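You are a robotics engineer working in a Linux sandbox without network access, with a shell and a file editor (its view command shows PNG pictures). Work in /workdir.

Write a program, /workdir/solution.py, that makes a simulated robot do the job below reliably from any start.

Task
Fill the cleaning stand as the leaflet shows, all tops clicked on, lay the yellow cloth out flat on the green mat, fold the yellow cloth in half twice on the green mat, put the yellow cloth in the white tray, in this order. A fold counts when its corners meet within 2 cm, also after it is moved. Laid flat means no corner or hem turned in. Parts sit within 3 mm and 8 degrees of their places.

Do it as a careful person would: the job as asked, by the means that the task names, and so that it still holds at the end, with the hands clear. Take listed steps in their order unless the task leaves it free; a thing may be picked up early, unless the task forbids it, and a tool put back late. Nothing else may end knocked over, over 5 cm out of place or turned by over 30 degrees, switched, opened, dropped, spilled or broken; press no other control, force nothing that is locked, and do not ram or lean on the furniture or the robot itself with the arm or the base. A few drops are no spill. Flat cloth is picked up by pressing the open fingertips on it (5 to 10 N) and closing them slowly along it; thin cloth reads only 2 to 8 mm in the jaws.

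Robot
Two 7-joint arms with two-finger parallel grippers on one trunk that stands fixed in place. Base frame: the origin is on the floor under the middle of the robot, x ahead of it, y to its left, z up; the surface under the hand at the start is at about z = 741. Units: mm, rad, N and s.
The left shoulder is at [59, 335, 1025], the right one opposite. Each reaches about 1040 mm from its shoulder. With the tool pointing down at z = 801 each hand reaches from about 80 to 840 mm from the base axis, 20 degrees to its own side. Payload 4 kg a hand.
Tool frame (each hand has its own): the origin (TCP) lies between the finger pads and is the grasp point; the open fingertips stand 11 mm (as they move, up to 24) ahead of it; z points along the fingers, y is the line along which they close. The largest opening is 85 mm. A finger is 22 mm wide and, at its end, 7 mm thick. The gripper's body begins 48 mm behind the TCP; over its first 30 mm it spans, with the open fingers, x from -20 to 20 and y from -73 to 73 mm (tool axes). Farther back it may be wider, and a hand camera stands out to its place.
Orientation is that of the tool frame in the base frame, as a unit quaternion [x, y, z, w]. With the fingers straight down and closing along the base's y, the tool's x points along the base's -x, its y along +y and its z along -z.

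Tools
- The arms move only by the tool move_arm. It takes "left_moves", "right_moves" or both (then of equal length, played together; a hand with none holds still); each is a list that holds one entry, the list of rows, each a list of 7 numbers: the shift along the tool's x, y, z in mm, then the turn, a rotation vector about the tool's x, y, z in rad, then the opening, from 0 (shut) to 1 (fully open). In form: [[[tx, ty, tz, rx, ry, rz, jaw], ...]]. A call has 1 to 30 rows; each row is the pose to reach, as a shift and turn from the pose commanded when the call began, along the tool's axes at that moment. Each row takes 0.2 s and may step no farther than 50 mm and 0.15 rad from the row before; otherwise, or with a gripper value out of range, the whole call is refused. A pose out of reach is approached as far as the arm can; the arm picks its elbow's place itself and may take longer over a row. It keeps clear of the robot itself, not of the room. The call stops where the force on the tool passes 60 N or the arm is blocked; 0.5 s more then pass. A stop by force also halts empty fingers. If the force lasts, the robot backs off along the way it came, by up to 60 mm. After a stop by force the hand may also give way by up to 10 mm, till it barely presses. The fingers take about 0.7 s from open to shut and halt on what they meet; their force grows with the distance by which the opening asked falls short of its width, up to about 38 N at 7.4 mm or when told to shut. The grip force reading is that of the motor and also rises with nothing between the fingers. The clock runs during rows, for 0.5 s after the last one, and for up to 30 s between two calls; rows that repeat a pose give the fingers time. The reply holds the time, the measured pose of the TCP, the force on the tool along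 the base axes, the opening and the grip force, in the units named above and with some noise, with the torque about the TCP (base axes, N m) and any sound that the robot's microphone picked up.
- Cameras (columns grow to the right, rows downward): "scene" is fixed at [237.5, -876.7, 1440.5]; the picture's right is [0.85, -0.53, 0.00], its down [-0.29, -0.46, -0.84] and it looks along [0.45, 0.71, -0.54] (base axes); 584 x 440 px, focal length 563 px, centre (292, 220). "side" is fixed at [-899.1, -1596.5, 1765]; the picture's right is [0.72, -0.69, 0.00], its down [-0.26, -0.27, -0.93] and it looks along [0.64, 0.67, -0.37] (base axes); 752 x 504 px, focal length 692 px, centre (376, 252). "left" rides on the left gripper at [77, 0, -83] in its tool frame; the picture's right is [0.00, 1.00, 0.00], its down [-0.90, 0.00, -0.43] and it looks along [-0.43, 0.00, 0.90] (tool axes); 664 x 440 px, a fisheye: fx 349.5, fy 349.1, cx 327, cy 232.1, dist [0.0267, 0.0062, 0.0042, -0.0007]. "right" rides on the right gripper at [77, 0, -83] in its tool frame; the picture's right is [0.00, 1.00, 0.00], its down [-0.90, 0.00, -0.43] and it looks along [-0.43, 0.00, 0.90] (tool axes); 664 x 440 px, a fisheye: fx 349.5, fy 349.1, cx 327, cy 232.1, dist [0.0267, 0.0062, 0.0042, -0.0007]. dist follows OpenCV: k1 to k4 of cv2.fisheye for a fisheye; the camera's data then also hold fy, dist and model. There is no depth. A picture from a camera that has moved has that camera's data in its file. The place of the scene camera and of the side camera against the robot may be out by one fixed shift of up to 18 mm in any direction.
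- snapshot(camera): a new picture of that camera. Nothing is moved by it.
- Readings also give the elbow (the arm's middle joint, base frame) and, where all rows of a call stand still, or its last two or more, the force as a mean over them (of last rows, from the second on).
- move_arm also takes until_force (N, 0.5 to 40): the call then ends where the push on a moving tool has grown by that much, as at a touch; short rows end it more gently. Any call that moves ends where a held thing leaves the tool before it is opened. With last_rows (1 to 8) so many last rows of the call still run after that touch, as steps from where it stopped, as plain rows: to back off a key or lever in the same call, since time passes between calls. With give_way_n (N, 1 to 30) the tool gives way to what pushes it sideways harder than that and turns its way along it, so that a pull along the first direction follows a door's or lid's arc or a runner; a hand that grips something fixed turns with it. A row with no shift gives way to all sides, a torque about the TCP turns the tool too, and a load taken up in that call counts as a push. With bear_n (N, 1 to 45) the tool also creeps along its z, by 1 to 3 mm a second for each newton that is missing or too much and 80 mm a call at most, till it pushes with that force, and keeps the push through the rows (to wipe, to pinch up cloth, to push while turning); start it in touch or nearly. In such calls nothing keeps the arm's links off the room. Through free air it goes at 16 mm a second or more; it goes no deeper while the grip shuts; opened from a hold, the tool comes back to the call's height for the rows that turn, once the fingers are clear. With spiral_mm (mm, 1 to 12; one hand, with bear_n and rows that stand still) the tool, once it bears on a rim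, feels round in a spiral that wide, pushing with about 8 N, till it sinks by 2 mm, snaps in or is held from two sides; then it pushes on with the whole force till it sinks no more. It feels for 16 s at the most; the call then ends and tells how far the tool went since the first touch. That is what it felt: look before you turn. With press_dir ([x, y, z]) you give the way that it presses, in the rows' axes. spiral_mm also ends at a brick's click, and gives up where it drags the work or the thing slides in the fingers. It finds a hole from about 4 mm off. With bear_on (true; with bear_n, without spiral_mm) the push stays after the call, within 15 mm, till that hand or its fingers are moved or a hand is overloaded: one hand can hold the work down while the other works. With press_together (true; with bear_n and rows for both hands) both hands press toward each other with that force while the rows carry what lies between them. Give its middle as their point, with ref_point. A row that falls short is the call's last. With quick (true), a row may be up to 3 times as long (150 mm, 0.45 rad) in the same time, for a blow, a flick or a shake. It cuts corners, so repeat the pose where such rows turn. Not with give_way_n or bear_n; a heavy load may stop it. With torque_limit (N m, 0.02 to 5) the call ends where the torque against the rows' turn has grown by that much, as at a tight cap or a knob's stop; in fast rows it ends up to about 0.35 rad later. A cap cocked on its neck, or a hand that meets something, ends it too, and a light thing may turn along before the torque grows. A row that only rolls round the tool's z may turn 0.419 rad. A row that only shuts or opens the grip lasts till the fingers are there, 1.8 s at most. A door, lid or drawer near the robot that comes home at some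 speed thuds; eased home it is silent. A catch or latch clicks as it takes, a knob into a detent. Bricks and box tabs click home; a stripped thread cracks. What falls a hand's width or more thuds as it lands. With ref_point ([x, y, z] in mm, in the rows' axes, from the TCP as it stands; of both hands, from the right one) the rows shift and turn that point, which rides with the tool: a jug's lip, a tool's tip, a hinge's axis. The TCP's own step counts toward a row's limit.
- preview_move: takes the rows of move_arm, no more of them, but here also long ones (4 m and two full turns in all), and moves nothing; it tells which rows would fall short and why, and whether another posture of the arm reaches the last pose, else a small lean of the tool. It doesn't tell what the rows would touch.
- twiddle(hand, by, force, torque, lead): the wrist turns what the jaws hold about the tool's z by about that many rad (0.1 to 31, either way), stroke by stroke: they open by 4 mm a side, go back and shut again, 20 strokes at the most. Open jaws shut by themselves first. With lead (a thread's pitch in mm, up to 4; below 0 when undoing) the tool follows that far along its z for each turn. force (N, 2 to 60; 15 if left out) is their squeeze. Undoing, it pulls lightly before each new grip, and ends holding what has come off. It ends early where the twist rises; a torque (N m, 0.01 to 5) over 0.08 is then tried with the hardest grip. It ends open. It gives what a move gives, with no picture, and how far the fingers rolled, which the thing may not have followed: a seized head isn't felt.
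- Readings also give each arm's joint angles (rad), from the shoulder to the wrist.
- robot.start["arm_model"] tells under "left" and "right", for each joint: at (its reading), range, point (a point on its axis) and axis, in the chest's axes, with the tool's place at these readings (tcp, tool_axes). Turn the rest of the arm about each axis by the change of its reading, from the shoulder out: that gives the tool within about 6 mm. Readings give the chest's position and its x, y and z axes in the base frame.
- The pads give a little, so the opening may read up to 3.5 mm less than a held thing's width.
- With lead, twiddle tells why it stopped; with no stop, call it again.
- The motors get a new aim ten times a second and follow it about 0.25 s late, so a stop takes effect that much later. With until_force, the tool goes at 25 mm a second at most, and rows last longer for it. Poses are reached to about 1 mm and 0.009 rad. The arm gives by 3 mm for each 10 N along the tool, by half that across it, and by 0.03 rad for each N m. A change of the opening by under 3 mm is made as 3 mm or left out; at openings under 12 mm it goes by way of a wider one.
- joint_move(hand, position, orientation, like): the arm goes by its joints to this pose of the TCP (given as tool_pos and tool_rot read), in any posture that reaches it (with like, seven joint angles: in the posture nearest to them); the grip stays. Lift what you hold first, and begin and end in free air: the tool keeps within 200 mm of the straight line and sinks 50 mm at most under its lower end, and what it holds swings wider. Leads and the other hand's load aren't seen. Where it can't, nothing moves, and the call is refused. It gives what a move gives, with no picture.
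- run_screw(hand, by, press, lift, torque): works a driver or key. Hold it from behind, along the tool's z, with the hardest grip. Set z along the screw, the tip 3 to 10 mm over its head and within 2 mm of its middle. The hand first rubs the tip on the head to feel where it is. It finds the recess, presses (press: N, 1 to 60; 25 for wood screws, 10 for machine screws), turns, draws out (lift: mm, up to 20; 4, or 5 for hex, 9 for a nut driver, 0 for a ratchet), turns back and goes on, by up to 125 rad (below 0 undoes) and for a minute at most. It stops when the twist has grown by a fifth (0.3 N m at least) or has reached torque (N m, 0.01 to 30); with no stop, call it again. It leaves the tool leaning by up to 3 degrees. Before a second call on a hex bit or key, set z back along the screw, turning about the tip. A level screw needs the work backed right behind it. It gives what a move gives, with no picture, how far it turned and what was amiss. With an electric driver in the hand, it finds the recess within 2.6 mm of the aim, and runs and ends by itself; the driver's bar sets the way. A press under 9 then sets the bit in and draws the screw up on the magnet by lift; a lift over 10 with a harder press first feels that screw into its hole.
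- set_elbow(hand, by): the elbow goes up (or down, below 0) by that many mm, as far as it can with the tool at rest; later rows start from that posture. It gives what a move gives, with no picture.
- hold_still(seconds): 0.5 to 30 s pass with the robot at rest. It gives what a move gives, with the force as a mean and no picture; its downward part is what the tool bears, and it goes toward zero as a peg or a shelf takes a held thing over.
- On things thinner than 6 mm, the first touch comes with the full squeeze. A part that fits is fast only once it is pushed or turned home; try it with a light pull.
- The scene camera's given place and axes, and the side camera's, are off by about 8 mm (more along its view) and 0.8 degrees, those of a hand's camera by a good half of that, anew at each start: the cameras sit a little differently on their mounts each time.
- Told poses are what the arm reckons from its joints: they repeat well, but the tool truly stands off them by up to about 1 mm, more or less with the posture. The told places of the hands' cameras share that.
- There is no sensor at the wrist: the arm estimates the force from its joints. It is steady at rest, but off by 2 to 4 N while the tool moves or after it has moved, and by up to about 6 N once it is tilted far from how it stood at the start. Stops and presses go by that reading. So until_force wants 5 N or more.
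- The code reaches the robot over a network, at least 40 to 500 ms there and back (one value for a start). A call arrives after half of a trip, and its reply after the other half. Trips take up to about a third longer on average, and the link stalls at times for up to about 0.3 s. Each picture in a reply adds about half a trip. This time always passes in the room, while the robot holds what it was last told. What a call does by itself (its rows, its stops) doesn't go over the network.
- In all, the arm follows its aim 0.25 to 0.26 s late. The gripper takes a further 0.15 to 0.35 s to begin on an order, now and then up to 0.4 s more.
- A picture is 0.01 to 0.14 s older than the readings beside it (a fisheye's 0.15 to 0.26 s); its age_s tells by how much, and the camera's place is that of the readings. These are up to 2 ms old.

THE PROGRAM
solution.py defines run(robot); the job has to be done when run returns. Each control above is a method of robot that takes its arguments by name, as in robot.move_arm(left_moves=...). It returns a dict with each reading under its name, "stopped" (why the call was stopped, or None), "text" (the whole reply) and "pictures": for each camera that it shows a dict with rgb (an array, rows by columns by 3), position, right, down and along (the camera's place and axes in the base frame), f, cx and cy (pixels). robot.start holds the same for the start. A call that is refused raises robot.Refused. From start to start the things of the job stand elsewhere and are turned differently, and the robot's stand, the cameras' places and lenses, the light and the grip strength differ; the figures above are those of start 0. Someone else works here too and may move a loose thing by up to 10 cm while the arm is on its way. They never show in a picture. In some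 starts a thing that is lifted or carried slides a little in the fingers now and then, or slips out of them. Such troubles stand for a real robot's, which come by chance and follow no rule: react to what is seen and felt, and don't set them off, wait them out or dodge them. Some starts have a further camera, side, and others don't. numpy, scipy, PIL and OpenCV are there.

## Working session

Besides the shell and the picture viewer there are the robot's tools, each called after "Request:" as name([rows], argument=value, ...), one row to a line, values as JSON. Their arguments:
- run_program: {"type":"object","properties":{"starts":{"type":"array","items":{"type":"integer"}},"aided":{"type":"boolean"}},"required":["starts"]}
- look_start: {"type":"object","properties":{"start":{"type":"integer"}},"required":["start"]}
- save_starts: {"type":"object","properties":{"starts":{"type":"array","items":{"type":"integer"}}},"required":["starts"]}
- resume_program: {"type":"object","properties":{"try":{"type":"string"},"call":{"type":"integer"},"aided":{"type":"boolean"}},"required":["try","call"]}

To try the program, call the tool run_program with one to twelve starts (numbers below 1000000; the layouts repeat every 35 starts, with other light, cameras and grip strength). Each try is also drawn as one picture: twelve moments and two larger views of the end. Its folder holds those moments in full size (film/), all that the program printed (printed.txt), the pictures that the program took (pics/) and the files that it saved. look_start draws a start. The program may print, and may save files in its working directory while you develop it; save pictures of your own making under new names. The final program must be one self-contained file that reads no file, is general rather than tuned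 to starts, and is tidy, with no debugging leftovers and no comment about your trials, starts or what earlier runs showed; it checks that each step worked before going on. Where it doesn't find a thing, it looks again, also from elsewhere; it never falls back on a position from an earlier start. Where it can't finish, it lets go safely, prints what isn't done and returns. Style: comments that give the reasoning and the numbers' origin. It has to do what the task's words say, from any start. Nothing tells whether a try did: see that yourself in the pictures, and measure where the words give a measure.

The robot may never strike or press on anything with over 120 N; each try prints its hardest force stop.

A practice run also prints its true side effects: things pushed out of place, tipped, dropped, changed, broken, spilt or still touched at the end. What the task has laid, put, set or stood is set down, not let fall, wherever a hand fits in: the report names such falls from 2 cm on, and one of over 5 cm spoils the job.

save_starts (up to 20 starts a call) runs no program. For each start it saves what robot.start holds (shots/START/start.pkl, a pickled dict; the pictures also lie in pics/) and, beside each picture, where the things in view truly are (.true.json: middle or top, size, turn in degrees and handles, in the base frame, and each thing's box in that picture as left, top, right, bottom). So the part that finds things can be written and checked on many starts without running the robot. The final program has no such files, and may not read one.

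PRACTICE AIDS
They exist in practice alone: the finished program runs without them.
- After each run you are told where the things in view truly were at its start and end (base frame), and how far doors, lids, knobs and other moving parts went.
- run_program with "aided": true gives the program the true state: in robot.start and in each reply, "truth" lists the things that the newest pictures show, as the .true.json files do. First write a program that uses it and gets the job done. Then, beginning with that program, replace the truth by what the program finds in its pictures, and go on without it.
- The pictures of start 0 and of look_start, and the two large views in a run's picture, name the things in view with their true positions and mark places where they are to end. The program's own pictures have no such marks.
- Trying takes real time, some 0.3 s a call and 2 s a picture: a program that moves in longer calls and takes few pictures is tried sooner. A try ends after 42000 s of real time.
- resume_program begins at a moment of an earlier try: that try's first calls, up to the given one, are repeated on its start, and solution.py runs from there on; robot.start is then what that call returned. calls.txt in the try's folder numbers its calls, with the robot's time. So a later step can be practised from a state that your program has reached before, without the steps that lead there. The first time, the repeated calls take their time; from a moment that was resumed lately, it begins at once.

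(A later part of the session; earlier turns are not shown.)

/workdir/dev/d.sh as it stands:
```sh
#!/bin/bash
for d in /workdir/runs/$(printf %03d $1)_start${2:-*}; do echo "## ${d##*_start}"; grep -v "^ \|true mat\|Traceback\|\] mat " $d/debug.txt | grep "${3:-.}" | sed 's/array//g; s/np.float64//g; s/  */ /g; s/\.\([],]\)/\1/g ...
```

Request:
run_program(starts=[0,3,4,24,25], aided=true)

```text
start 0: the program ran to its end; ended at 735 s after 281 calls; force stops 0; side effects: none; picture: runs/022_start0/film.png
truly, at the start (base frame, mm): screen spray bottle middle [447.0, 433.0, 783.0], turned -11.0 degrees; dust blower bulb middle [584.0, 410.0, 780.0], turned -148.0 degrees; glue remover bottle middle [454.0, 357.0, 773.0], turned -65.0 degrees; swab tube middle [455.0, 510.0, 776.0], turned -33.0 degrees; lens brush middle [438.0, 301.0, 774.0], turned -79.0 degrees; spray cap middle [518.0, 258.0, 752.0], turned 13.0 degrees; blower nozzle middle [590.0, 303.0, 747.0], turned -52.0 degrees; dropper cap middle [519.0, 337.0, 748.0], turned -89.0 degrees; swab cap middle [444.0, 252.0, 748.0], turned 75.0 degrees; yellow cloth middle [495.0, -374.0, 758.0], its own corners [[580.0, -338.0, 740.0], [553.0, -418.0, 740.0], [424.0, -395.0, 740.0], [416.0, -272.0, 740.0]], 29% lying open; green mat top [586.0, 11.0, 741.0], turned -93.0 degrees; tray top [771.0, -354.0, 743.0], turned -55.0 degrees; cleaning stand middle [675.0, 336.0, 754.0], turned -93.0 degrees
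truly, at the end (base frame, mm): screen spray bottle middle [447.0, 433.0, 783.0], turned -11.0 degrees; dust blower bulb middle [584.0, 410.0, 780.0], turned -148.0 degrees; glue remover bottle middle [454.0, 357.0, 773.0], turned -65.0 degrees; swab tube middle [455.0, 510.0, 776.0], turned -33.0 degrees; lens brush middle [438.0, 301.0, 774.0], turned -79.0 degrees; spray cap middle [518.0, 258.0, 752.0], turned 13.0 degrees; blower nozzle middle [590.0, 303.0, 747.0], turned -52.0 degrees; dropper cap middle [519.0, 337.0, 748.0], turned -89.0 degrees; swab cap middle [444.0, 252.0, 748.0], turned 75.0 degrees; yellow cloth middle [511.0, 10.0, 752.0], its own corners [[598.0, 46.0, 757.0], [589.0, 52.0, 744.0], [486.0, -22.0, 742.0], [493.0, 111.0, 743.0]], 28% lying open; green mat top [586.0, 11.0, 741.0], turned -93.0 degrees; tray top [771.0, -354.0, 743.0], turned -55.0 degrees
truly, parts that move: teal mailer left inner wall turns from 90 (shut) to 0 (open) degrees: 0 at the start, 0 to 0 on the way, 0 at the end; teal mailer left wall top turns from 90 (shut) to 0 (open) degrees: 0 at the start, 0 to 0 on the way, 0 at the end; teal mailer left front ear turns from 90 (shut) to 0 (open) degrees: -0 at the start, -0 to -0 on the way, -0 at the end; teal mailer left outer wall turns from 90 (shut) to 0 (open) degrees: 0 at the start, 0 to 0 on the way, 0 at the end; teal mailer left back ear turns from 90 (shut) to 0 (open) degrees: 0 at the start, 0 to 0 on the way, 0 at the end
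real 1189 s; FOLD2

start 3: the program ran to its end; ended at 302 s after 124 calls; force stops 0; side effects: none; picture: runs/022_start3/film.png
truly, at the start (base frame, mm): screen spray bottle middle [626.0, 523.0, 776.0], turned -57.0 degrees; dust blower bulb middle [513.0, 400.0, 772.0], turned -139.0 degrees; glue remover bottle middle [613.0, 465.0, 766.0], turned -98.0 degrees; swab tube middle [442.0, 405.0, 769.0], turned -31.0 degrees; lens brush middle [594.0, 351.0, 766.0], turned -121.0 degrees; spray cap middle [433.0, 309.0, 745.0], turned 65.0 degrees; blower nozzle middle [508.0, 323.0, 740.0], turned 141.0 degrees; dropper cap middle [546.0, 504.0, 740.0], turned -163.0 degrees; swab cap middle [587.0, 278.0, 741.0], turned 51.0 degrees; yellow cloth middle [577.0, -286.0, 751.0], its own corners [[658.0, -273.0, 733.0], [633.0, -355.0, 739.0], [512.0, -277.0, 733.0], [597.0, -187.0, 733.0]], 26% lying open; green mat top [669.0, 61.0, 734.0], turned -85.0 degrees; tray top [875.0, -299.0, 736.0], turned -96.0 degrees; cleaning stand middle [708.0, 397.0, 747.0], turned -85.0 degrees
truly, at the end (base frame, mm): screen spray bottle middle [626.0, 523.0, 776.0], turned -57.0 degrees; dust blower bulb middle [513.0, 400.0, 772.0], turned -139.0 degrees; glue remover bottle middle [613.0, 465.0, 766.0], turned -98.0 degrees; swab tube middle [442.0, 405.0, 769.0], turned -31.0 degrees; lens brush middle [594.0, 351.0, 766.0], turned -121.0 degrees; spray cap middle [433.0, 309.0, 745.0], turned 65.0 degrees; blower nozzle middle [508.0, 323.0, 740.0], turned 141.0 degrees; swab cap middle [587.0, 278.0, 741.0], turned 51.0 degrees; yellow cloth middle [707.0, 1.0, 740.0], its own corners [[581.0, 3.0, 735.0], [693.0, 189.0, 735.0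], [578.0, -45.0, 735.0], [758.0, -174.0, 733.0]], 49% lying open; green mat top [669.0, 61.0, 734.0], turned -85.0 degrees; tray top [875.0, -299.0, 736.0], turned -96.0 degrees; teal mailer left front ear middle [573.0, -646.0, 733.0], turned to -0.0 degrees (shut 90.0, open 0.0); teal mailer left inner wall middle [664.0, -554.0, 733.0], turned to 0.0 degrees (shut 90.0, open 0.0); teal mailer left wall top middle [668.0, -591.0, 733.0], turned to 0.0 degrees (shut 90.0, open 0.0); teal mailer left outer wall middle [671.0, -628.0, 733.0], turned to 0.0 degrees (shut 90.0, open 0.0)
truly, parts that move: teal mailer left front ear turns from 90 (shut) to 0 (open) degrees: -0 at the start, -0 to -0 on the way, -0 at the end; teal mailer left inner wall turns from 90 (shut) to 0 (open) degrees: 0 at the start, 0 to 0 on the way, 0 at the end; teal mailer left wall top turns from 90 (shut) to 0 (open) degrees: 0 at the start, 0 to 0 on the way, 0 at the end; teal mailer left outer wall turns from 90 (shut) to 0 (open) degrees: 0 at the start, 0 to 0 on the way, 0 at the end; teal mailer left back ear turns from 90 (shut) to 0 (open) degrees: 0 at the start, 0 to 0 on the way, 0 at the end
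real 403 s; TROUBLE the cloth is out of reach

start 4: the program ran to its end; ended at 641 s after 257 calls; force stops 0; side effects: none; picture: runs/022_start4/film.png
truly, at the start (base frame, mm): screen spray bottle middle [458.0, 427.0, 775.0], turned 82.0 degrees; dust blower bulb middle [495.0, 318.0, 772.0], turned 137.0 degrees; glue remover bottle middle [517.0, 385.0, 765.0], turned 27.0 degrees; swab tube middle [443.0, 259.0, 768.0], turned 94.0 degrees; lens brush middle [584.0, 211.0, 766.0], turned -99.0 degrees; spray cap middle [583.0, 376.0, 744.0], turned -162.0 degrees; blower nozzle middle [507.0, 234.0, 739.0], turned 53.0 degrees; dropper cap middle [630.0, 402.0, 740.0], turned 145.0 degrees; swab cap middle [560.0, 165.0, 740.0], turned 57.0 degrees; yellow cloth middle [495.0, -432.0, 752.0], its own corners [[565.0, -382.0, 732.0], [564.0, -467.0, 732.0], [445.0, -502.0, 732.0], [514.0, -378.0, 744.0]], 22% lying open; green mat top [579.0, -69.0, 733.0], turned -95.0 degrees; tray top [791.0, -409.0, 735.0], turned -75.0 degrees; cleaning stand middle [676.0, 254.0, 746.0], turned -95.0 degrees
truly, at the end (base frame, mm): screen spray bottle middle [458.0, 427.0, 775.0], turned 82.0 degrees; dust blower bulb middle [495.0, 318.0, 772.0], turned 137.0 degrees; glue remover bottle middle [517.0, 385.0, 765.0], turned 27.0 degrees; swab tube middle [443.0, 259.0, 768.0], turned 94.0 degrees; lens brush middle [584.0, 211.0, 766.0], turned -99.0 degrees; spray cap middle [583.0, 376.0, 744.0], turned -162.0 degrees; blower nozzle middle [507.0, 234.0, 739.0], turned 53.0 degrees; dropper cap middle [630.0, 402.0, 740.0], turned 145.0 degrees; swab cap middle [560.0, 165.0, 740.0], turned 57.0 degrees; yellow cloth middle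 [500.0, -63.0, 742.0], its own corners [[429.0, -59.0, 734.0], [514.0, 56.0, 734.0], [586.0, -23.0, 755.0], [579.0, -29.0, 740.0]], 33% lying open; green mat top [579.0, -69.0, 733.0], turned -95.0 degrees; tray top [791.0, -409.0, 735.0], turned -75.0 degrees
truly, parts that move: teal mailer left inner wall turns from 90 (shut) to 0 (open) degrees: 0 at the start, 0 to 0 on the way, 0 at the end; teal mailer left wall top turns from 90 (shut) to 0 (open) degrees: 0 at the start, 0 to 0 on the way, 0 at the end; teal mailer left front ear turns from 90 (shut) to 0 (open) degrees: -0 at the start, -0 to -0 on the way, -0 at the end; teal mailer left outer wall turns from 90 (shut) to 0 (open) degrees: 0 at the start, 0 to 0 on the way, 0 at the end; teal mailer left back ear turns from 90 (shut) to 0 (open) degrees: 0 at the start, 0 to 0 on the way, 0 at the end
real 1056 s; FOLD2

start 24: the program ran to its end; ended at 657 s after 227 calls; force stops 0; side effects: none; picture: runs/022_start24/film.png
truly, at the start (base frame, mm): screen spray bottle middle [530.0, 151.0, 780.0], turned 128.0 degrees; dust blower bulb middle [614.0, 171.0, 777.0], turned 180.0 degrees; glue remover bottle middle [645.0, 286.0, 770.0], turned 166.0 degrees; swab tube middle [469.0, 323.0, 773.0], turned -176.0 degrees; lens brush middle [596.0, 236.0, 771.0], turned -65.0 degrees; spray cap middle [544.0, 293.0, 749.0], turned 157.0 degrees; blower nozzle middle [575.0, 373.0, 744.0], turned -50.0 degrees; dropper cap middle [492.0, 240.0, 745.0], turned -107.0 degrees; swab cap middle [495.0, 368.0, 745.0], turned 27.0 degrees; yellow cloth middle [502.0, -446.0, 753.0], its own corners [[588.0, -444.0, 737.0], [538.0, -512.0, 737.0], [429.0, -439.0, 737.0],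 [463.0, -324.0, 737.0]], 30% lying open; green mat top [624.0, -89.0, 738.0], turned -94.0 degrees; tray top [759.0, -468.0, 740.0], turned -88.0 degrees; cleaning stand middle [718.0, 235.0, 751.0], turned -94.0 degrees
truly, at the end (base frame, mm): screen spray bottle middle [530.0, 151.0, 780.0], turned 128.0 degrees; dust blower bulb middle [614.0, 171.0, 777.0], turned 180.0 degrees; glue remover bottle middle [645.0, 286.0, 770.0], turned 166.0 degrees; swab tube middle [469.0, 323.0, 773.0], turned -176.0 degrees; lens brush middle [596.0, 236.0, 771.0], turned -65.0 degrees; spray cap middle [544.0, 293.0, 749.0], turned 157.0 degrees; blower nozzle middle [575.0, 373.0, 744.0], turned -50.0 degrees; dropper cap middle [492.0, 240.0, 745.0], turned -107.0 degrees; swab cap middle [495.0, 368.0, 745.0], turned 27.0 degrees; yellow cloth middle [637.0, -139.0, 749.0], its own corners [[523.0, -64.0, 739.0], [640.0, 46.0, 743.0], [542.0, -191.0, 743.0], [635.0, -332.0, 737.0]], 49% lying open; green mat top [624.0, -89.0, 738.0], turned -94.0 degrees; tray top [759.0, -468.0, 740.0], turned -88.0 degrees; teal mailer left inner wall middle [515.0, -694.0, 738.0], turned to 0.0 degrees (shut 90.0, open 0.0); teal mailer left wall top middle [512.0, -731.0, 738.0], turned to 0.0 degrees (shut 90.0, open 0.0); teal mailer left front ear middle [409.0, -770.0, 738.0], turned to -0.0 degrees (shut 90.0, open 0.0); teal mailer left outer wall middle [509.0, -769.0, 738.0], turned to 0.0 degrees (shut 90.0, open 0.0)
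truly, parts that move: teal mailer left inner wall turns from 90 (shut) to 0 (open) degrees: 0 at the start, 0 to 0 on the way, 0 at the end; teal mailer left wall top turns from 90 (shut) to 0 (open) degrees: 0 at the start, 0 to 0 on the way, 0 at the end; teal mailer left front ear turns from 90 (shut) to 0 (open) degrees: -0 at the start, -0 to -0 on the way, -0 at the end; teal mailer left outer wall turns from 90 (shut) to 0 (open) degrees: 0 at the start, 0 to 0 on the way, 0 at the end; teal mailer left back ear turns from 90 (shut) to 0 (open) degrees: 0 at the start, 0 to 0 on the way, 0 at the end
real 1079 s; TROUBLE no second corner has come to light

start 25: the program ran to its end; ended at 340 s after 138 calls; force stops 0; side effects: none; picture: runs/022_start25/film.png
truly, at the start (base frame, mm): screen spray bottle middle [577.0, 452.0, 791.0], turned -69.0 degrees; dust blower bulb middle [643.0, 503.0, 787.0], turned 159.0 degrees; glue remover bottle middle [581.0, 504.0, 781.0], turned -66.0 degrees; swab tube middle [596.0, 287.0, 784.0], turned 99.0 degrees; lens brush middle [640.0, 390.0, 781.0], turned -78.0 degrees; spray cap middle [508.0, 492.0, 760.0], turned 171.0 degrees; blower nozzle middle [546.0, 401.0, 755.0], turned -166.0 degrees; dropper cap middle [543.0, 294.0, 755.0], turned 41.0 degrees; swab cap middle [674.0, 428.0, 756.0], turned -74.0 degrees; yellow cloth middle [638.0, -362.0, 766.0], its own corners [[722.0, -338.0, 748.0], [688.0, -415.0, 749.0], [544.0, -385.0, 754.0], [566.0, -260.0, 748.0]], 27% lying open; green mat top [699.0, 51.0, 749.0], turned -86.0 degrees; tray top [1023.0, -204.0, 751.0], turned -110.0 degrees; cleaning stand middle [746.0, 385.0, 762.0], turned -86.0 degrees
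truly, at the end (base frame, mm): screen spray bottle middle [577.0, 452.0, 791.0], turned -69.0 degrees; dust blower bulb middle [643.0, 503.0, 787.0], turned 159.0 degrees; glue remover bottle middle [581.0, 504.0, 781.0], turned -66.0 degrees; swab tube middle [596.0, 287.0, 784.0], turned 99.0 degrees; lens brush middle [640.0, 390.0, 781.0], turned -78.0 degrees; spray cap middle [508.0, 492.0, 760.0], turned 171.0 degrees; blower nozzle middle [546.0, 401.0, 755.0], turned -166.0 degrees; dropper cap middle [543.0, 294.0, 755.0], turned 41.0 degrees; swab cap middle [674.0, 428.0, 756.0], turned -74.0 degrees; yellow cloth middle [740.0, 33.0, 759.0], its own corners [[725.0, 2.0, 754.0], [731.0, 182.0, 751.0], [745.0, -100.0, 751.0], [639.0, -69.0, 750.0]], 34% lying open; green mat top [699.0, 51.0, 749.0], turned -86.0 degrees; tray top [1023.0, -204.0, 751.0], turned -110.0 degrees; teal mailer left front ear middle [586.0, -654.0, 748.0], turned to -0.0 degrees (shut 90.0, open 0.0); teal mailer left inner wall middle [679.0, -564.0, 748.0], turned to 0.0 degrees (shut 90.0, open 0.0); teal mailer left wall top middle [682.0, -601.0, 748.0], turned to 0.0 degrees (shut 90.0, open 0.0); teal mailer left outer wall middle [685.0, -639.0, 748.0], turned to 0.0 degrees (shut 90.0, open 0.0)
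truly, parts that move: teal mailer left front ear turns from 90 (shut) to 0 (open) degrees: -0 at the start, -0 to -0 on the way, -0 at the end; teal mailer left inner wall turns from 90 (shut) to 0 (open) degrees: 0 at the start, 0 to 0 on the way, 0 at the end; teal mailer left wall top turns from 90 (shut) to 0 (open) degrees: 0 at the start, 0 to 0 on the way, 0 at the end; teal mailer left outer wall turns from 90 (shut) to 0 (open) degrees: 0 at the start, 0 to 0 on the way, 0 at the end; teal mailer left back ear turns from 90 (shut) to 0 (open) degrees: 0 at the start, 0 to 0 on the way, 0 at the end
real 520 s; TROUBLE the cloth is out of reach
```

```bash
cd /workdir && dev/d.sh 22 '*' . 150 | grep -v "CLOTH hang \|still\|felt\|abreast\|=====\|unpinch"
```

```text
## 0
[60|p16] tray (np.float32(0.9713711), ([ 204.5, -354. , 0. ]), (0.674601836602553)) [ 769.64 -355.38 740.67] 35.239772940553856
[65|p17] patch True 0.29 box [187. 193] [192. 182. 72. 179] [1.3 0.4 4.3 1.1]
[65|p17] CLOTH [[14, -348, -1], [-8, -429, -1], [-138, -414, -1], [-153, -292, -1]] 0.29 t 157.1
[72|p19] shut right [-149.66 -323.35 11.9 ] 2.4
[88|p26] lowest {-1.6: (45.0), -0.9: (30.0)} 160.0 [ 10.81 -143.83 190. ]
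[88|p26] CLOTH hanging [[-55, -208, 242], [14, -152, 157], [-58, -130, 268], [-64, -112, 486]] 0.13 t 213.6
[90|p26] shut left [ 10.55 -162.53 175.23] 2.0
[101|p29] patch True 0.48 box [202. 408] [ 84. 254. 415. 228] [2.4 0.4 1.9 2.4]
[101|p29] CLOTH [[-106, -27, 1], [26, 136, 42], [-122, -94, 1], [63, -254, 0]] 0.44 t 274.0
[101|p29] next [-123.06 -94.66 0. ] 0.41132680434961055 [212, 57] 261.7300468453104
[107|p30] pinched ('right', 2.4, (2.2))
[119|p33] patch True 0.37 box [217. 302] [334. 206. 308. 46] [1.3 1.5 0.8 1.4]
[119|p33] CLOTH [[34, -107, 3], [40, 124, 5], [55, -158, 3], [-111, -156, 1]] 0.36 t 329.9
[119|p33] TROUBLE the cloth is out of reach
[132|p34] patch True 0.36 box [218. 304] [336. 201. 313. 34] [1.8 1.4 0.9 1.7]
[132|p34] CLOTH [[34, -107, 3], [40, 124, 5], [55, -158, 3], [-111, -156, 1]] 0.36 t 357.3
[139|p36] shut right [ 64.71 109.41 12.32] 2.4
[153|p42] lowest {-1.6: (27.0)} 184.0 [ -20.58 -132.56 206. ]
[153|p42] CLOTH hanging [[-83, -131, 321], [-49, -130, 457], [-74, -172, 260], [-16, -137, 173]] 0.1 t 405.1
[155|p42] shut left [ -20. -151.02 191.88] 2.0
[166|p45] patch False 0.49 box [196. 397] [296. 27. 390. 249] [0.4 1.7 2.3 2.8]
[166|p45] CLOTH [[-63, -125, 1], [111, -250, -1], [-96, -45, 1], [29, 131, 52]] 0.44 t 446.6
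[166|p45] next [-97.1 -44.29 0. ] 0.42890486962157404 [72, 187] 197.99524407245636
[172|p46] pinched ('right', 2.4, (1.9))
[184|p49] patch True 0.80 box [272. 297] [271. 242. 300. 269] [0.6 0.5 0.5 1.5]
[184|p49] CLOTH [[-152, 124, 9], [-174, -142, 4], [26, -148, 3], [99, 122, 18]] 0.79 t 499.6
[194|p51] pinched ('right', 9.6, (2.2)) ('left', 2.4, (2.5))
[207|p55] patch True 0.77 box [239. 303] [291. 222. 297. 237] [0.3 0.5 0.6 0.4]
[207|p55] CLOTH [[-20, 128, 2], [-26, -167, 6], [-182, -173, 1], [-197, 117, 1]] 0.76 t 567.0
[217|p57] pinched ('right', 2.4, (2.2)) ('left', 2.4, (2.3))
[235|p65] patch False 0.99 box [296. 304] [295. 295. 299. 296] [0.4 0.6 0.6 0.3]
[235|p65] CLOTH [[127, 137, 1], [123, -160, 1], [-169, -155, 1], [-167, 138, 1]] 0.99 t 638.2
[238|p66] patch True 0.99 box [296. 304] [298. 295. 299. 296] [0.6 0.5 0.5 0.3]
[238|p66] CLOTH [[127, 137, 1], [123, -160, 1], [-169, -155, 1], [-167, 138, 1]] 0.99 t 640.7
[238|p66] FLAT 640.7
[248|p68] pinched ('right', 2.4, (2.0)) ('left', 2.4, (2.3))
[263|p74] patch True 0.52 box [153. 303] [302. 151. 301. 151] [0.3 0.4 0.4 0.4]
[263|p74] CLOTH [[22, 138, 2], [22, -158, 2], [21, -159, 1], [20, 139, 1]] 0.52 t 699.3
[263|p74] FOLD1
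[269|p75] pinched ('right', 2.0, (2.4))
[281|p79] patch True 0.29 box [178. 200] [162. 98. 172. 164] [1.5 1.8 0.3 1.5]
[281|p79] CLOTH [[9, 36, 16], [0, 42, 3], [-98, -38, 1], [-99, 95, 2]] 0.28 t 735.2
[281|p79] FOLD2
## 24
[60|p16] tray (np.float32(0.8451168), ([ 161, -369, 0]), (0.11460183660255252)) [ 756.6 -470.33 738.07] 2.2912111147718948
[65|p17] patch True 0.29 box [187. 190] [188. 168. 93. 162] [0.5 0.8 2.2 2.6]
[65|p17] CLOTH [[-9, -355, -1], [-54, -427, -1], [-168, -362, -1], [-143, -245, -1]] 0.3 t 171.8
[72|p19] shut right [-146.84 -279.83 12.8 ] 1.5
[86|p25] lowest {-1.6: (33.0)} 176.0 [-46.86 -81.47 192. ]
[86|p25] CLOTH hanging [[-118, -94, 238], [-50, -78, 160], [-123, -29, 278], [-95, -14, 447]] 0.14 t 234.7
[88|p25] shut left [-46. -99.9 178.2] 1.9
[99|p28] patch True 0.48 box [191. 408] [289. 0. 416. 229] [1.7 1.1 1.1 2.8]
[99|p28] CLOTH [[-97, -8, 1], [30, 142, 32], [-110, -93, 2], [52, -248, -1]] 0.44 t 284.3
[99|p28] next [-110.88 -94.84 0. ] 0.5145473871325441 [147, 62] 254.34916919089892
[105|p29] pinched ('right', 2.3, (5.9))
[117|p32] patch True 0.34 box [181. 294] [279. 180. 286. 56] [1.4 0.6 1.8 1. ]
[117|p32] CLOTH [[16, -96, 3], [44, 120, 3], [44, -161, 4], [-44, -148, 2]] 0.33 t 340.5
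[124|p34] shut right [64.22 96.24 12.36] 2.3
[143|p42] lowest {-1.6: (57.0), -0.9: (51.0), -0.2: (30.0)} 160.0 [-64.57 -63.37 186. ]
[143|p42] CLOTH hanging [[-95, -3, 312], [-72, -57, 487], [-132, -28, 239], [-65, -59, 159]] 0.1 t 416.5
[145|p42] shut left [-64.72 -81.78 172.03] 1.9
[156|p45] patch True 0.35 box [154. 382] [380. 0. 418. 52] [4.8 6.3 6.3 2.6]
[156|p45] CLOTH [[-34, 5, 8], [34, -211, 8], [-32, 48, 8], [28, 136, 55]] 0.31 t 470.6
[156|p45] next [-86.79 -22.8 0. ] 1.8618689663500512 [212, 42] 182.71927896782947
[156|p45] TROUBLE no second corner has come to light
[169|p46] patch True 0.37 box [166. 364] [399. 0. 368. 47] [0.7 5.2 5.2 1.7]
[169|p46] CLOTH [[-34, 6, 7], [34, -211, 8], [-31, 48, 8], [57, 144, 2]] 0.37 t 506.8
[176|p48] shut right [ 56.82 110.14 12.25] 0.0
[186|p51] shut right [ 57.03 109.51 12.54] 1.5
[206|p60] lowest {-1.6: (48.0), -0.9: (60.0), -0.2: (63.0), 0.5: (45.0)} 130.0 [-61.13 -36.86 162. ]
[206|p60] CLOTH hanging [[-87, -61, 198], [-65, -28, 135], [1, -34, 311], [-103, -27, 437]] 0.15 t 576.5
[208|p60] shut left [-61.28 -54.91 147.91] 1.9
[219|p63] patch True 0.49 box [180. 408] [292. 79. 380. 232] [0.5 0.4 1.2 3.1]
[219|p63] CLOTH [[-101, 19, 1], [31, 140, 32], [-74, -106, 4], [29, -240, -1]] 0.45 t 630.9
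[219|p63] next [-101.56 19.63 0. ] 0.5300429437889911 [117, 122] 172.72285801320828
[219|p63] TROUBLE no second corner has come to light
## 25
[60|p16] tray (np.float32(0.8178281), ([ 303.5, -277.5, 0. ]), (-0.42539816339744796)) [1021.6 -205.62 748.65] -20.358067274787576
[65|p17] patch True 0.27 box [194. 175] [ 0. 240. 100. 183] [2.5 2.5 1.1 2.6]
[65|p17] CLOTH [[-5, -389, -1], [-44, -463, 0], [-185, -423, 5], [-155, -300, -1]] 0.27 t 146.6
[72|p19] shut right [-152.49 -332.53 12.32] 2.9
[86|p25] lowest {-1.6: (30.0)} 186.0 [-142.8 -191.91 208. ]
[86|p25] CLOTH hanging [[-165, -192, 234], [-141, -195, 167], [-196, -164, 285], [-180, -137, 445]] 0.14 t 191.6
[88|p25] shut left [-142.66 -210.86 194.53] 2.3
[99|p28] patch False 0.49 box [204. 381] [140. 233. 375. 196] [1.5 0.4 1.7 2.9]
[99|p28] CLOTH [[-55, 12, 1], [36, 134, 43], [-78, -122, 1], [101, -228, -1]] 0.43 t 246.0
[99|p28] next [ -78.86 -122.5 0. ] 0.3876780896981773 [167, 112] 254.81670051550333
[105|p29] pinched ('right', 2.3, (4.2))
[117|p32] patch True 0.34 box [186. 292] [267. 190. 304. 65] [1.1 1.9 1.3 1.7]
[117|p32] CLOTH [[22, -50, 5], [41, 130, 2], [35, -153, 2], [-69, -114, 1]] 0.34 t 297.3
[117|p32] TROUBLE the cloth is out of reach
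[130|p33] patch True 0.34 box [185. 291] [266. 188. 307. 54] [1.3 1.8 1.7 1.3]
[130|p33] CLOTH [[22, -50, 5], [41, 130, 2], [35, -153, 2], [-69, -114, 1]] 0.34 t 322.4
[130|p33] TROUBLE the cloth is out of reach
## 3
[60|p16] tray (np.float32(0.88325876), ([ 171.5, -375. , 0. ]), (-0.18539816339744775)) [ 873.61 -297.42 733.56] -5.442358330230599
[65|p17] patch True 0.25 box [182. 175] [182. 19. 191. 199] [1. 2.1 2. 2.6]
[65|p17] CLOTH [[-41, -331, -1], [-73, -411, 5], [-187, -322, -1], [-94, -240, -1]] 0.26 t 147.9
[72|p19] shut right [-121.47 -260.09 12.64] 2.4
[90|p27] lowest {-1.6: (63.0), -0.9: (42.0), -0.2: (15.0)} 170.0 [-100.89 -174.8 198. ]
[90|p27] CLOTH hanging [[-175, -210, 263], [-93, -178, 167], [-153, -185, 273], [-179, -165, 462]] 0.13 t 213.8
[92|p27] shut left [-101.2 -193.13 183.9 ] 2.0
[103|p30] patch True 0.47 box [196. 395] [263. 26. 400. 210] [6.5 2.4 2. 2.6]
[103|p30] CLOTH [[-93, -50, 1], [28, 134, 41], [-100, -97, 1], [65, -240, -1]] 0.43 t 253.6
[103|p30] next [-99.2 -99.96 0. ] 2.0384972925559786 [207, 42] 247.50780614538644
[103|p30] TROUBLE no second corner has come to light
[116|p31] patch True 0.49 box [202. 372] [375. 25. 374. 52] [0.9 2.1 2.3 0.8]
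[116|p31] CLOTH [[-93, -49, 1], [36, 126, 1], [-100, -97, 1], [68, -242, -1]] 0.49 t 284.0
[116|p31] TROUBLE the cloth is out of reach
## 4
[60|p16] tray (np.float32(0.925635), ([ 239. , -322.5, 0. ]), (0.35460183660255273)) [ 791.18 -409.41 732.83] 15.655222575621998
[65|p17] patch True 0.21 box [142. 175] [177. 144. 60. 116] [1.1 1.3 4.7 1.3]
[65|p17] CLOTH [[11, -314, -1], [17, -398, -1], [-99, -443, -1], [-40, -314, 11]] 0.22 t 159.8
[72|p19] shut right [ -89.84 -328.07 12.79] 2.3
[92|p28] lowest {-1.6: (48.0), -0.9: (45.0), -0.2: (42.0), 0.5: (21.0)} 168.0 [-46.12 -42.51 200. ]
[92|p28] CLOTH hanging [[-64, -64, 286], [-55, -39, 167], [-32, -67, 281], [-75, -31, 474]] 0.15 t 230.1
[94|p28] shut left [-45.5 -60.69 185.87] 1.9
[105|p31] patch True 0.60 box [263. 314] [314. 172. 132. 353] [2.1 0.5 3.2 1.4]
[105|p31] CLOTH [[-138, -78, 1], [16, 131, 57], [-18, -39, 1], [30, -157, 21]] 0.54 t 271.8
[105|p31] next [-138.45 -76.46 0. ] 0.4619119939654108 [177, 262] 250.8540296721503
[111|p32] pinched ('right', 2.3, (2.8))
[123|p35] patch True 0.73 box [238. 295] [295. 233. 290. 212] [0.4 0.5 1.8 0.4]
[123|p35] CLOTH [[40, -152, 3], [57, 130, 7], [-74, 169, 2], [-153, -113, 1]] 0.73 t 321.6
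[133|p37] pinched ('right', 3.4, (3.0)) ('left', 3.0, (4.5))
[151|p45] patch False 0.90 box [294. 302] [281. 293. 293. 257] [0.7 1.1 0.5 0.5]
[151|p45] CLOTH [[110, -147, 2], [112, 141, 2], [-115, 137, 1], [-182, -145, 4]] 0.89 t 397.9
[154|p46] patch False 0.90 box [293. 305] [295. 295. 293. 255] [1.3 1. 0.5 0.6]
[154|p46] CLOTH [[110, -147, 2], [112, 141, 2], [-115, 137, 1], [-182, -145, 4]] 0.89 t 400.7
[157|p47] patch True 0.90 box [293. 305] [295. 294. 293. 255] [1.3 0.9 0.6 0.6]
[157|p47] CLOTH [[110, -147, 2], [112, 141, 2], [-115, 137, 1], [-182, -145, 4]] 0.89 t 403.2
[167|p49] pinched ('right', 2.7, (2.5)) ('left', 2.3, (3.5))
[180|p53] patch True 0.75 box [224. 301] [293. 221. 299. 223] [0.6 0.5 0.4 0.4]
[180|p53] CLOTH [[-175, -160, 1], [-178, 128, 5], [-26, 132, 3], [-26, -162, 13]] 0.77 t 469.3
[190|p55] pinched ('right', 2.3, (2.7)) ('left', 2.3, (2.4))
[208|p63] patch False 0.97 box [295. 300] [280. 291. 296. 292] [0.2 0.3 0.6 0.4]
[208|p63] CLOTH [[-166, -157, 1], [-167, 135, 1], [125, 138, 1], [127, -156, 1]] 0.99 t 538.5
[211|p64] patch False 0.97 box [294. 303] [297. 292. 295. 293] [0.6 0.6 0.5 0.3]
[211|p64] CLOTH [[-166, -157, 1], [-167, 135, 1], [125, 138, 1], [127, -156, 1]] 0.99 t 541.2
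[214|p65] patch True 0.97 box [294. 303] [297. 292. 295. 292] [0.7 0.6 0.5 0.4]
[214|p65] CLOTH [[-166, -157, 1], [-167, 135, 1], [125, 138, 1], [127, -156, 1]] 0.99 t 543.6
[214|p65] FLAT 543.6
[224|p67] pinched ('right', 2.3, (2.8)) ('left', 2.3, (2.6))
[239|p73] patch True 0.51 box [153. 301] [298. 148. 299. 149] [0.2 0.2 0.4 0.3]
[239|p73] CLOTH [[21, -159, 1], [22, 139, 1], [22, 139, 4], [22, -157, 3]] 0.52 t 603.3
[239|p73] FOLD1
[245|p74] pinched ('right', 1.9, (3.0))
[257|p78] patch True 0.33 box [170. 231] [177. 105. 236. 132] [2.1 1.9 0.4 0.3]
[257|p78] CLOTH [[-150, -3, 1], [-75, 119, 1], [3, 46, 22], [-3, 39, 7]] 0.33 t 640.3
[257|p78] FOLD2
```

```bash
cd /workdir; ls; ls dev dev/src; wc -l dev/src/*; cat dev/src/70_clothsight.py
```

```text
__pycache__
dev
pics
runs
shots
solution.py
start0
view
dev:
_res.py
build.sh
cal6.pkl
calls.py
crop.py
d.sh
e1.py
e2.py
e3.py
e4.py
e5.py
e6.py
e7.py
e8.py
ecommon.py
kin0.py
lib0.py
logwrap.py
mont.py
mp.py
pics.py
res.sh
sol.py
src
src_r13
t_cal.py
t_cal2.py
t_fing.py
t_mouth.py
t_mouth2.py
t_parts.py
t_patch.py
tr.sh
truth.py

dev/src:
00_head.py
05_gripper.py
10_cam.py
20_arm.py
30_mat.py
40_partmodel.py
45_partsight.py
50_stand.py
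55_bench.py
60_fitter.py
70_clothsight.py
75_clothhands.py
80_folder.py
90_main.py
    77 dev/src/00_head.py
    38 dev/src/05_gripper.py
   106 dev/src/10_cam.py
   265 dev/src/20_arm.py
   128 dev/src/30_mat.py
   116 dev/src/40_partmodel.py
   165 dev/src/45_partsight.py
    71 dev/src/50_stand.py
   128 dev/src/55_bench.py
   350 dev/src/60_fitter.py
   162 dev/src/70_clothsight.py
   199 dev/src/75_clothhands.py
   147 dev/src/80_folder.py
    29 dev/src/90_main.py
  1981 total

# ---------------------------------------------------------------- seeing the cloth

CLOTH = 297.0  # its side when it lies relaxed; it can be pushed together by some per cent
TRAY, TRAY_RIM = 212.0, 23.0  # the side of the tray's rim, and its height over the mat


def yellowness(view):
    """From -1 to 1, and 0 half way across the cloth's edge."""
    red, green_part, blue = cv2.split(cv2.GaussianBlur(view.colour, (0, 0), 0.7))
    return np.clip(4 * ((np.minimum(red, green_part) - blue) / (green_part + 0.03) - 0.31), -1, 1)


def across(direction):
    return np.cross(UP, direction)


def line_through(points):
    """The best straight line: a point, its direction from first to last, and the worst miss."""
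    middle = points.mean(axis=0)
    direction = np.linalg.svd(points - middle, full_matrices=False)[2][0]
    direction *= np.sign(direction @ (points[-1] - points[0]))
    return middle, direction, np.abs((points - middle) @ across(direction)).max()


def hanging_tip(views, mat, top, depth=130):
    """The lowest 30 mm of the cloth that hangs from `top`, as those points (mat's axes) within
    `depth` of it along y that every view shows yellow, or all but one in which a finger hides them."""
    points = at_height(top, 0) + np.mgrid[-130:131:3, -depth:depth + 1:3, 50:int(top[2]) - 130:2].reshape(3, -1).T
    hidden = np.zeros(len(points))
    for view in views:
        pixels = np.rint(view.project(mat.to_base(points))).astype(int)
        inside = view.inside(pixels)
        columns, rows = pixels[inside].T
        fingers = view.own_fingers()
        yellow = ndimage.binary_dilation(yellowness(view) > -0.25, iterations=2)  # edge on, the tip is very thin
        cloth = np.any([fingers, *blobs(yellow | fingers, 2000)], axis=0)
        hidden = hidden[inside] + fingers[rows, columns]
        keep = cloth[rows, columns] & (hidden < len(views) / 2)
        points, hidden = points[inside][keep], hidden[keep]
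    if len(points) < 30:
        raise Trouble("the cloth does not hang from the hand")
    lowest = points[np.argmin(points[:, 2] + 10 * hidden)]
    return points[(np.abs(points - lowest) <= [40, 40, 30]).all(axis=1)]


def search_tray(views, mat):
    """The middle of the tray and the yaw of its sides (mat's axes), from its rim: a thin bright square."""
    pitch = 1.5
    x, y = np.meshgrid(np.arange(-100, 520, pitch), np.arange(-600, -30, pitch))
    grid = np.dstack([x, y, np.full_like(x, TRAY_RIM)])
    ridges = [cv2.morphologyEx(np.log(view.value + 0.05), cv2.MORPH_TOPHAT, disc(3)) for view in views]
    ridge = seen_from_above(views, [np.minimum(own / 0.08, 1) for own in ridges],
                            [view.own_fingers() for view in views], mat.to_base(grid))
    best = (0.0, None, None)
    for yaw in np.arange(-np.pi / 4, np.pi / 4, 0.02):
        corners = 110 + ring(TRAY / np.sqrt(2) / pitch, 4) @ turn(UP * (yaw + np.pi / 4)).T
        square = cv2.polylines(np.zeros((221, 221), np.float32), [np.rint(corners[:, :2]).astype(np.int32)], True, 1.0)
        match = cv2.filter2D(ridge, -1, square / square.sum(), borderType=cv2.BORDER_CONSTANT)
        if match.max() > best[0]:
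            best = (match.max(), at_height(grid.reshape(-1, 3)[np.argmax(match)], 0), yaw)
    print('tray', best, mat.to_base(best[1]), np.degrees(best[2] + mat.yaw)) #DEV
    if best[0] < 0.4:
        raise Trouble("the white tray is not in view")
    return best[1:]


class Corner:
    """Where two stretches of an outline meet; both run away from there in steps of 1 mm."""

    def __init__(self, stretches):
        (a, first, bend_a), (b, second, bend_b) = (line_through(own[8:48]) for own in stretches)
        self.edges, self.inward = (first, second), unit(first + second)
        self.angle = wrap(bearing(second) - bearing(first))
        self.point = a + first * ((b - a) @ across(second)) / min(first @ across(second), -0.3)
        self.lengths = [next((n for n in range(50, len(own), 5) if line_through(own[8:n])[2] > 3 + n / 50), len(own)) - 8
                        for own in stretches]
        self.stretches, self.tip = stretches, stretches[0][0]
        # Below 1 for a corner of the cloth that lies open: square, sharp, and with straight edges.
        self.flaw = max(abs(self.angle - np.pi / 2) / 0.3, norm(self.point - self.tip) / 6, bend_a / 3, bend_b / 3)


class Patch:
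    """The cloth as one view from above shows it, in the mat's axes."""

    def __init__(self, view, mat):
        x, y = np.meshgrid(np.arange(BENCH_FRONT - 60, 460), np.arange(-680, BENCH_LEFT))
        self.mat, self.grid = mat, np.dstack([x, y, np.zeros_like(x)])
        yellow, known = self.yellow_in(view)
        if not (found := blobs(yellow, 4000)):
            raise Trouble("the yellow cloth is not in view")
        self.mask = ndimage.binary_fill_holes(found[0])
        self.whole = known[ndimage.binary_dilation(self.mask, iterations=3)].all()
        self.points = self.grid[self.mask]
        self.area, self.middle = len(self.points), self.points.mean(axis=0)
        # The outline runs anticlockwise in even steps of 1 mm.
        rim = ndimage.gaussian_filter1d(outline(self.mask)[::-1], 1.0, axis=0, mode="wrap") + self.grid[0, 0, :2]
        walked = np.cumsum(np.linalg.norm(rim - np.roll(rim, 1, axis=0), axis=1))
        steps = np.arange(walked[-1])
        self.outline = np.column_stack([*(np.interp(steps, walked, axis) for axis in rim.T), 0 * steps])
        self.corners = sorted(map(self.corner_at, self.bends()), key=lambda corner: corner.flaw)

    def yellow_in(self, view):
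        """Which points of the grid are yellow in that view, and which it shows at all.
        The sheen on a ridge is pale, so thin slits are closed."""
        pixels = view.project(self.mat.to_base(self.grid + 1.5 * UP))
        known = view.inside(pixels) & (sample(view.own_fingers().astype(np.float32), pixels) < 0.5)
        yellow = known & (sample(yellowness(view), pixels) > 0)
        return cv2.morphologyEx(yellow.astype(np.uint8), cv2.MORPH_CLOSE, disc(4)) > 0, known

    def still_there(self, view, point, radius):
        """Whether a close view shows the outline round that point where it was, within some 10 mm."""
        yellow, known = self.yellow_in(view)
        known &= np.linalg.norm(self.grid - point, axis=2) < radius
        rim = self.mask & ~ndimage.binary_erosion(self.mask)
        print('still', np.sum(known & (yellow != self.mask)) / max(np.sum(known & rim), 1), np.sum(known & rim)) #DEV
        return np.sum(known & (yellow != self.mask)) <= 10 * np.sum(known & rim)

    def bends(self):
        """The steps at which the outline turns left sharply."""
        ahead, behind = np.roll(self.outline, -12, axis=0) - self.outline, self.outline - np.roll(self.outline, 12, axis=0)
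        turning = np.arctan2(np.cross(behind, ahead)[:, 2], np.sum(behind * ahead, axis=1))
        return np.flatnonzero((turning > 0.6) & (turning == ndimage.maximum_filter1d(turning, 31, mode="wrap")))

    def corner_at(self, step):
        reach = np.arange(min(int(CLOTH), len(self.outline) // 2))
        return Corner([self.outline[(step + way * reach) % len(self.outline)] for way in (1, -1)])

    def farthest(self, direction):
        """The corner, good or bad, that lies farthest that way."""
        return max(self.corners or [self.corner_at(np.argmax(self.outline @ direction))],
                   key=lambda corner: corner.tip @ direction)

    def inward(self, point, radius=45):
        return unit(self.points[np.linalg.norm(self.points - point, axis=1) < radius].mean(axis=0) - point)

    def open_corners(self):
        return [corner for corner in self.corners if corner.flaw < 1]

    def open_edges(self):
        """Pairs of open corners, anticlockwise, with a whole edge of the cloth between them."""
        return [(a, b) for a, b in itertools.permutations(self.open_corners(), 2)
                if 0.88 * CLOTH < norm(b.point - a.point) < 1.06 * CLOTH
                and min(a.edges[0] @ unit(b.point - a.point), b.edges[1] @ unit(a.point - b.point)) > 0.95]

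    def box(self):
        """The least rectangle round the cloth: its middle, the direction of the axis that
        points most nearly at the robot, and its length that way and across."""
        (x, y), _, degrees = cv2.minAreaRect(self.outline[:, :2].astype(np.float32))
        way = -heading(wrap(4 * np.radians(degrees)) / 4)
        return np.array([x, y, 0.0]), way, np.ptp(self.outline @ way), np.ptp(self.outline @ across(way))

    def four_corners(self):
        """Of a roughly rectangular cloth, anticlockwise from the near left one."""
        way = self.box()[1]
        return [self.farthest(heading(bearing(way) + (k - 0.5) * np.pi / 2)) for k in range(4)]

    def side_lengths(self):
        """The near, right, far and left side."""
        points = np.array([corner.point for corner in self.four_corners()])
        return np.linalg.norm(np.roll(points, -1, axis=0) - points, axis=1)
```

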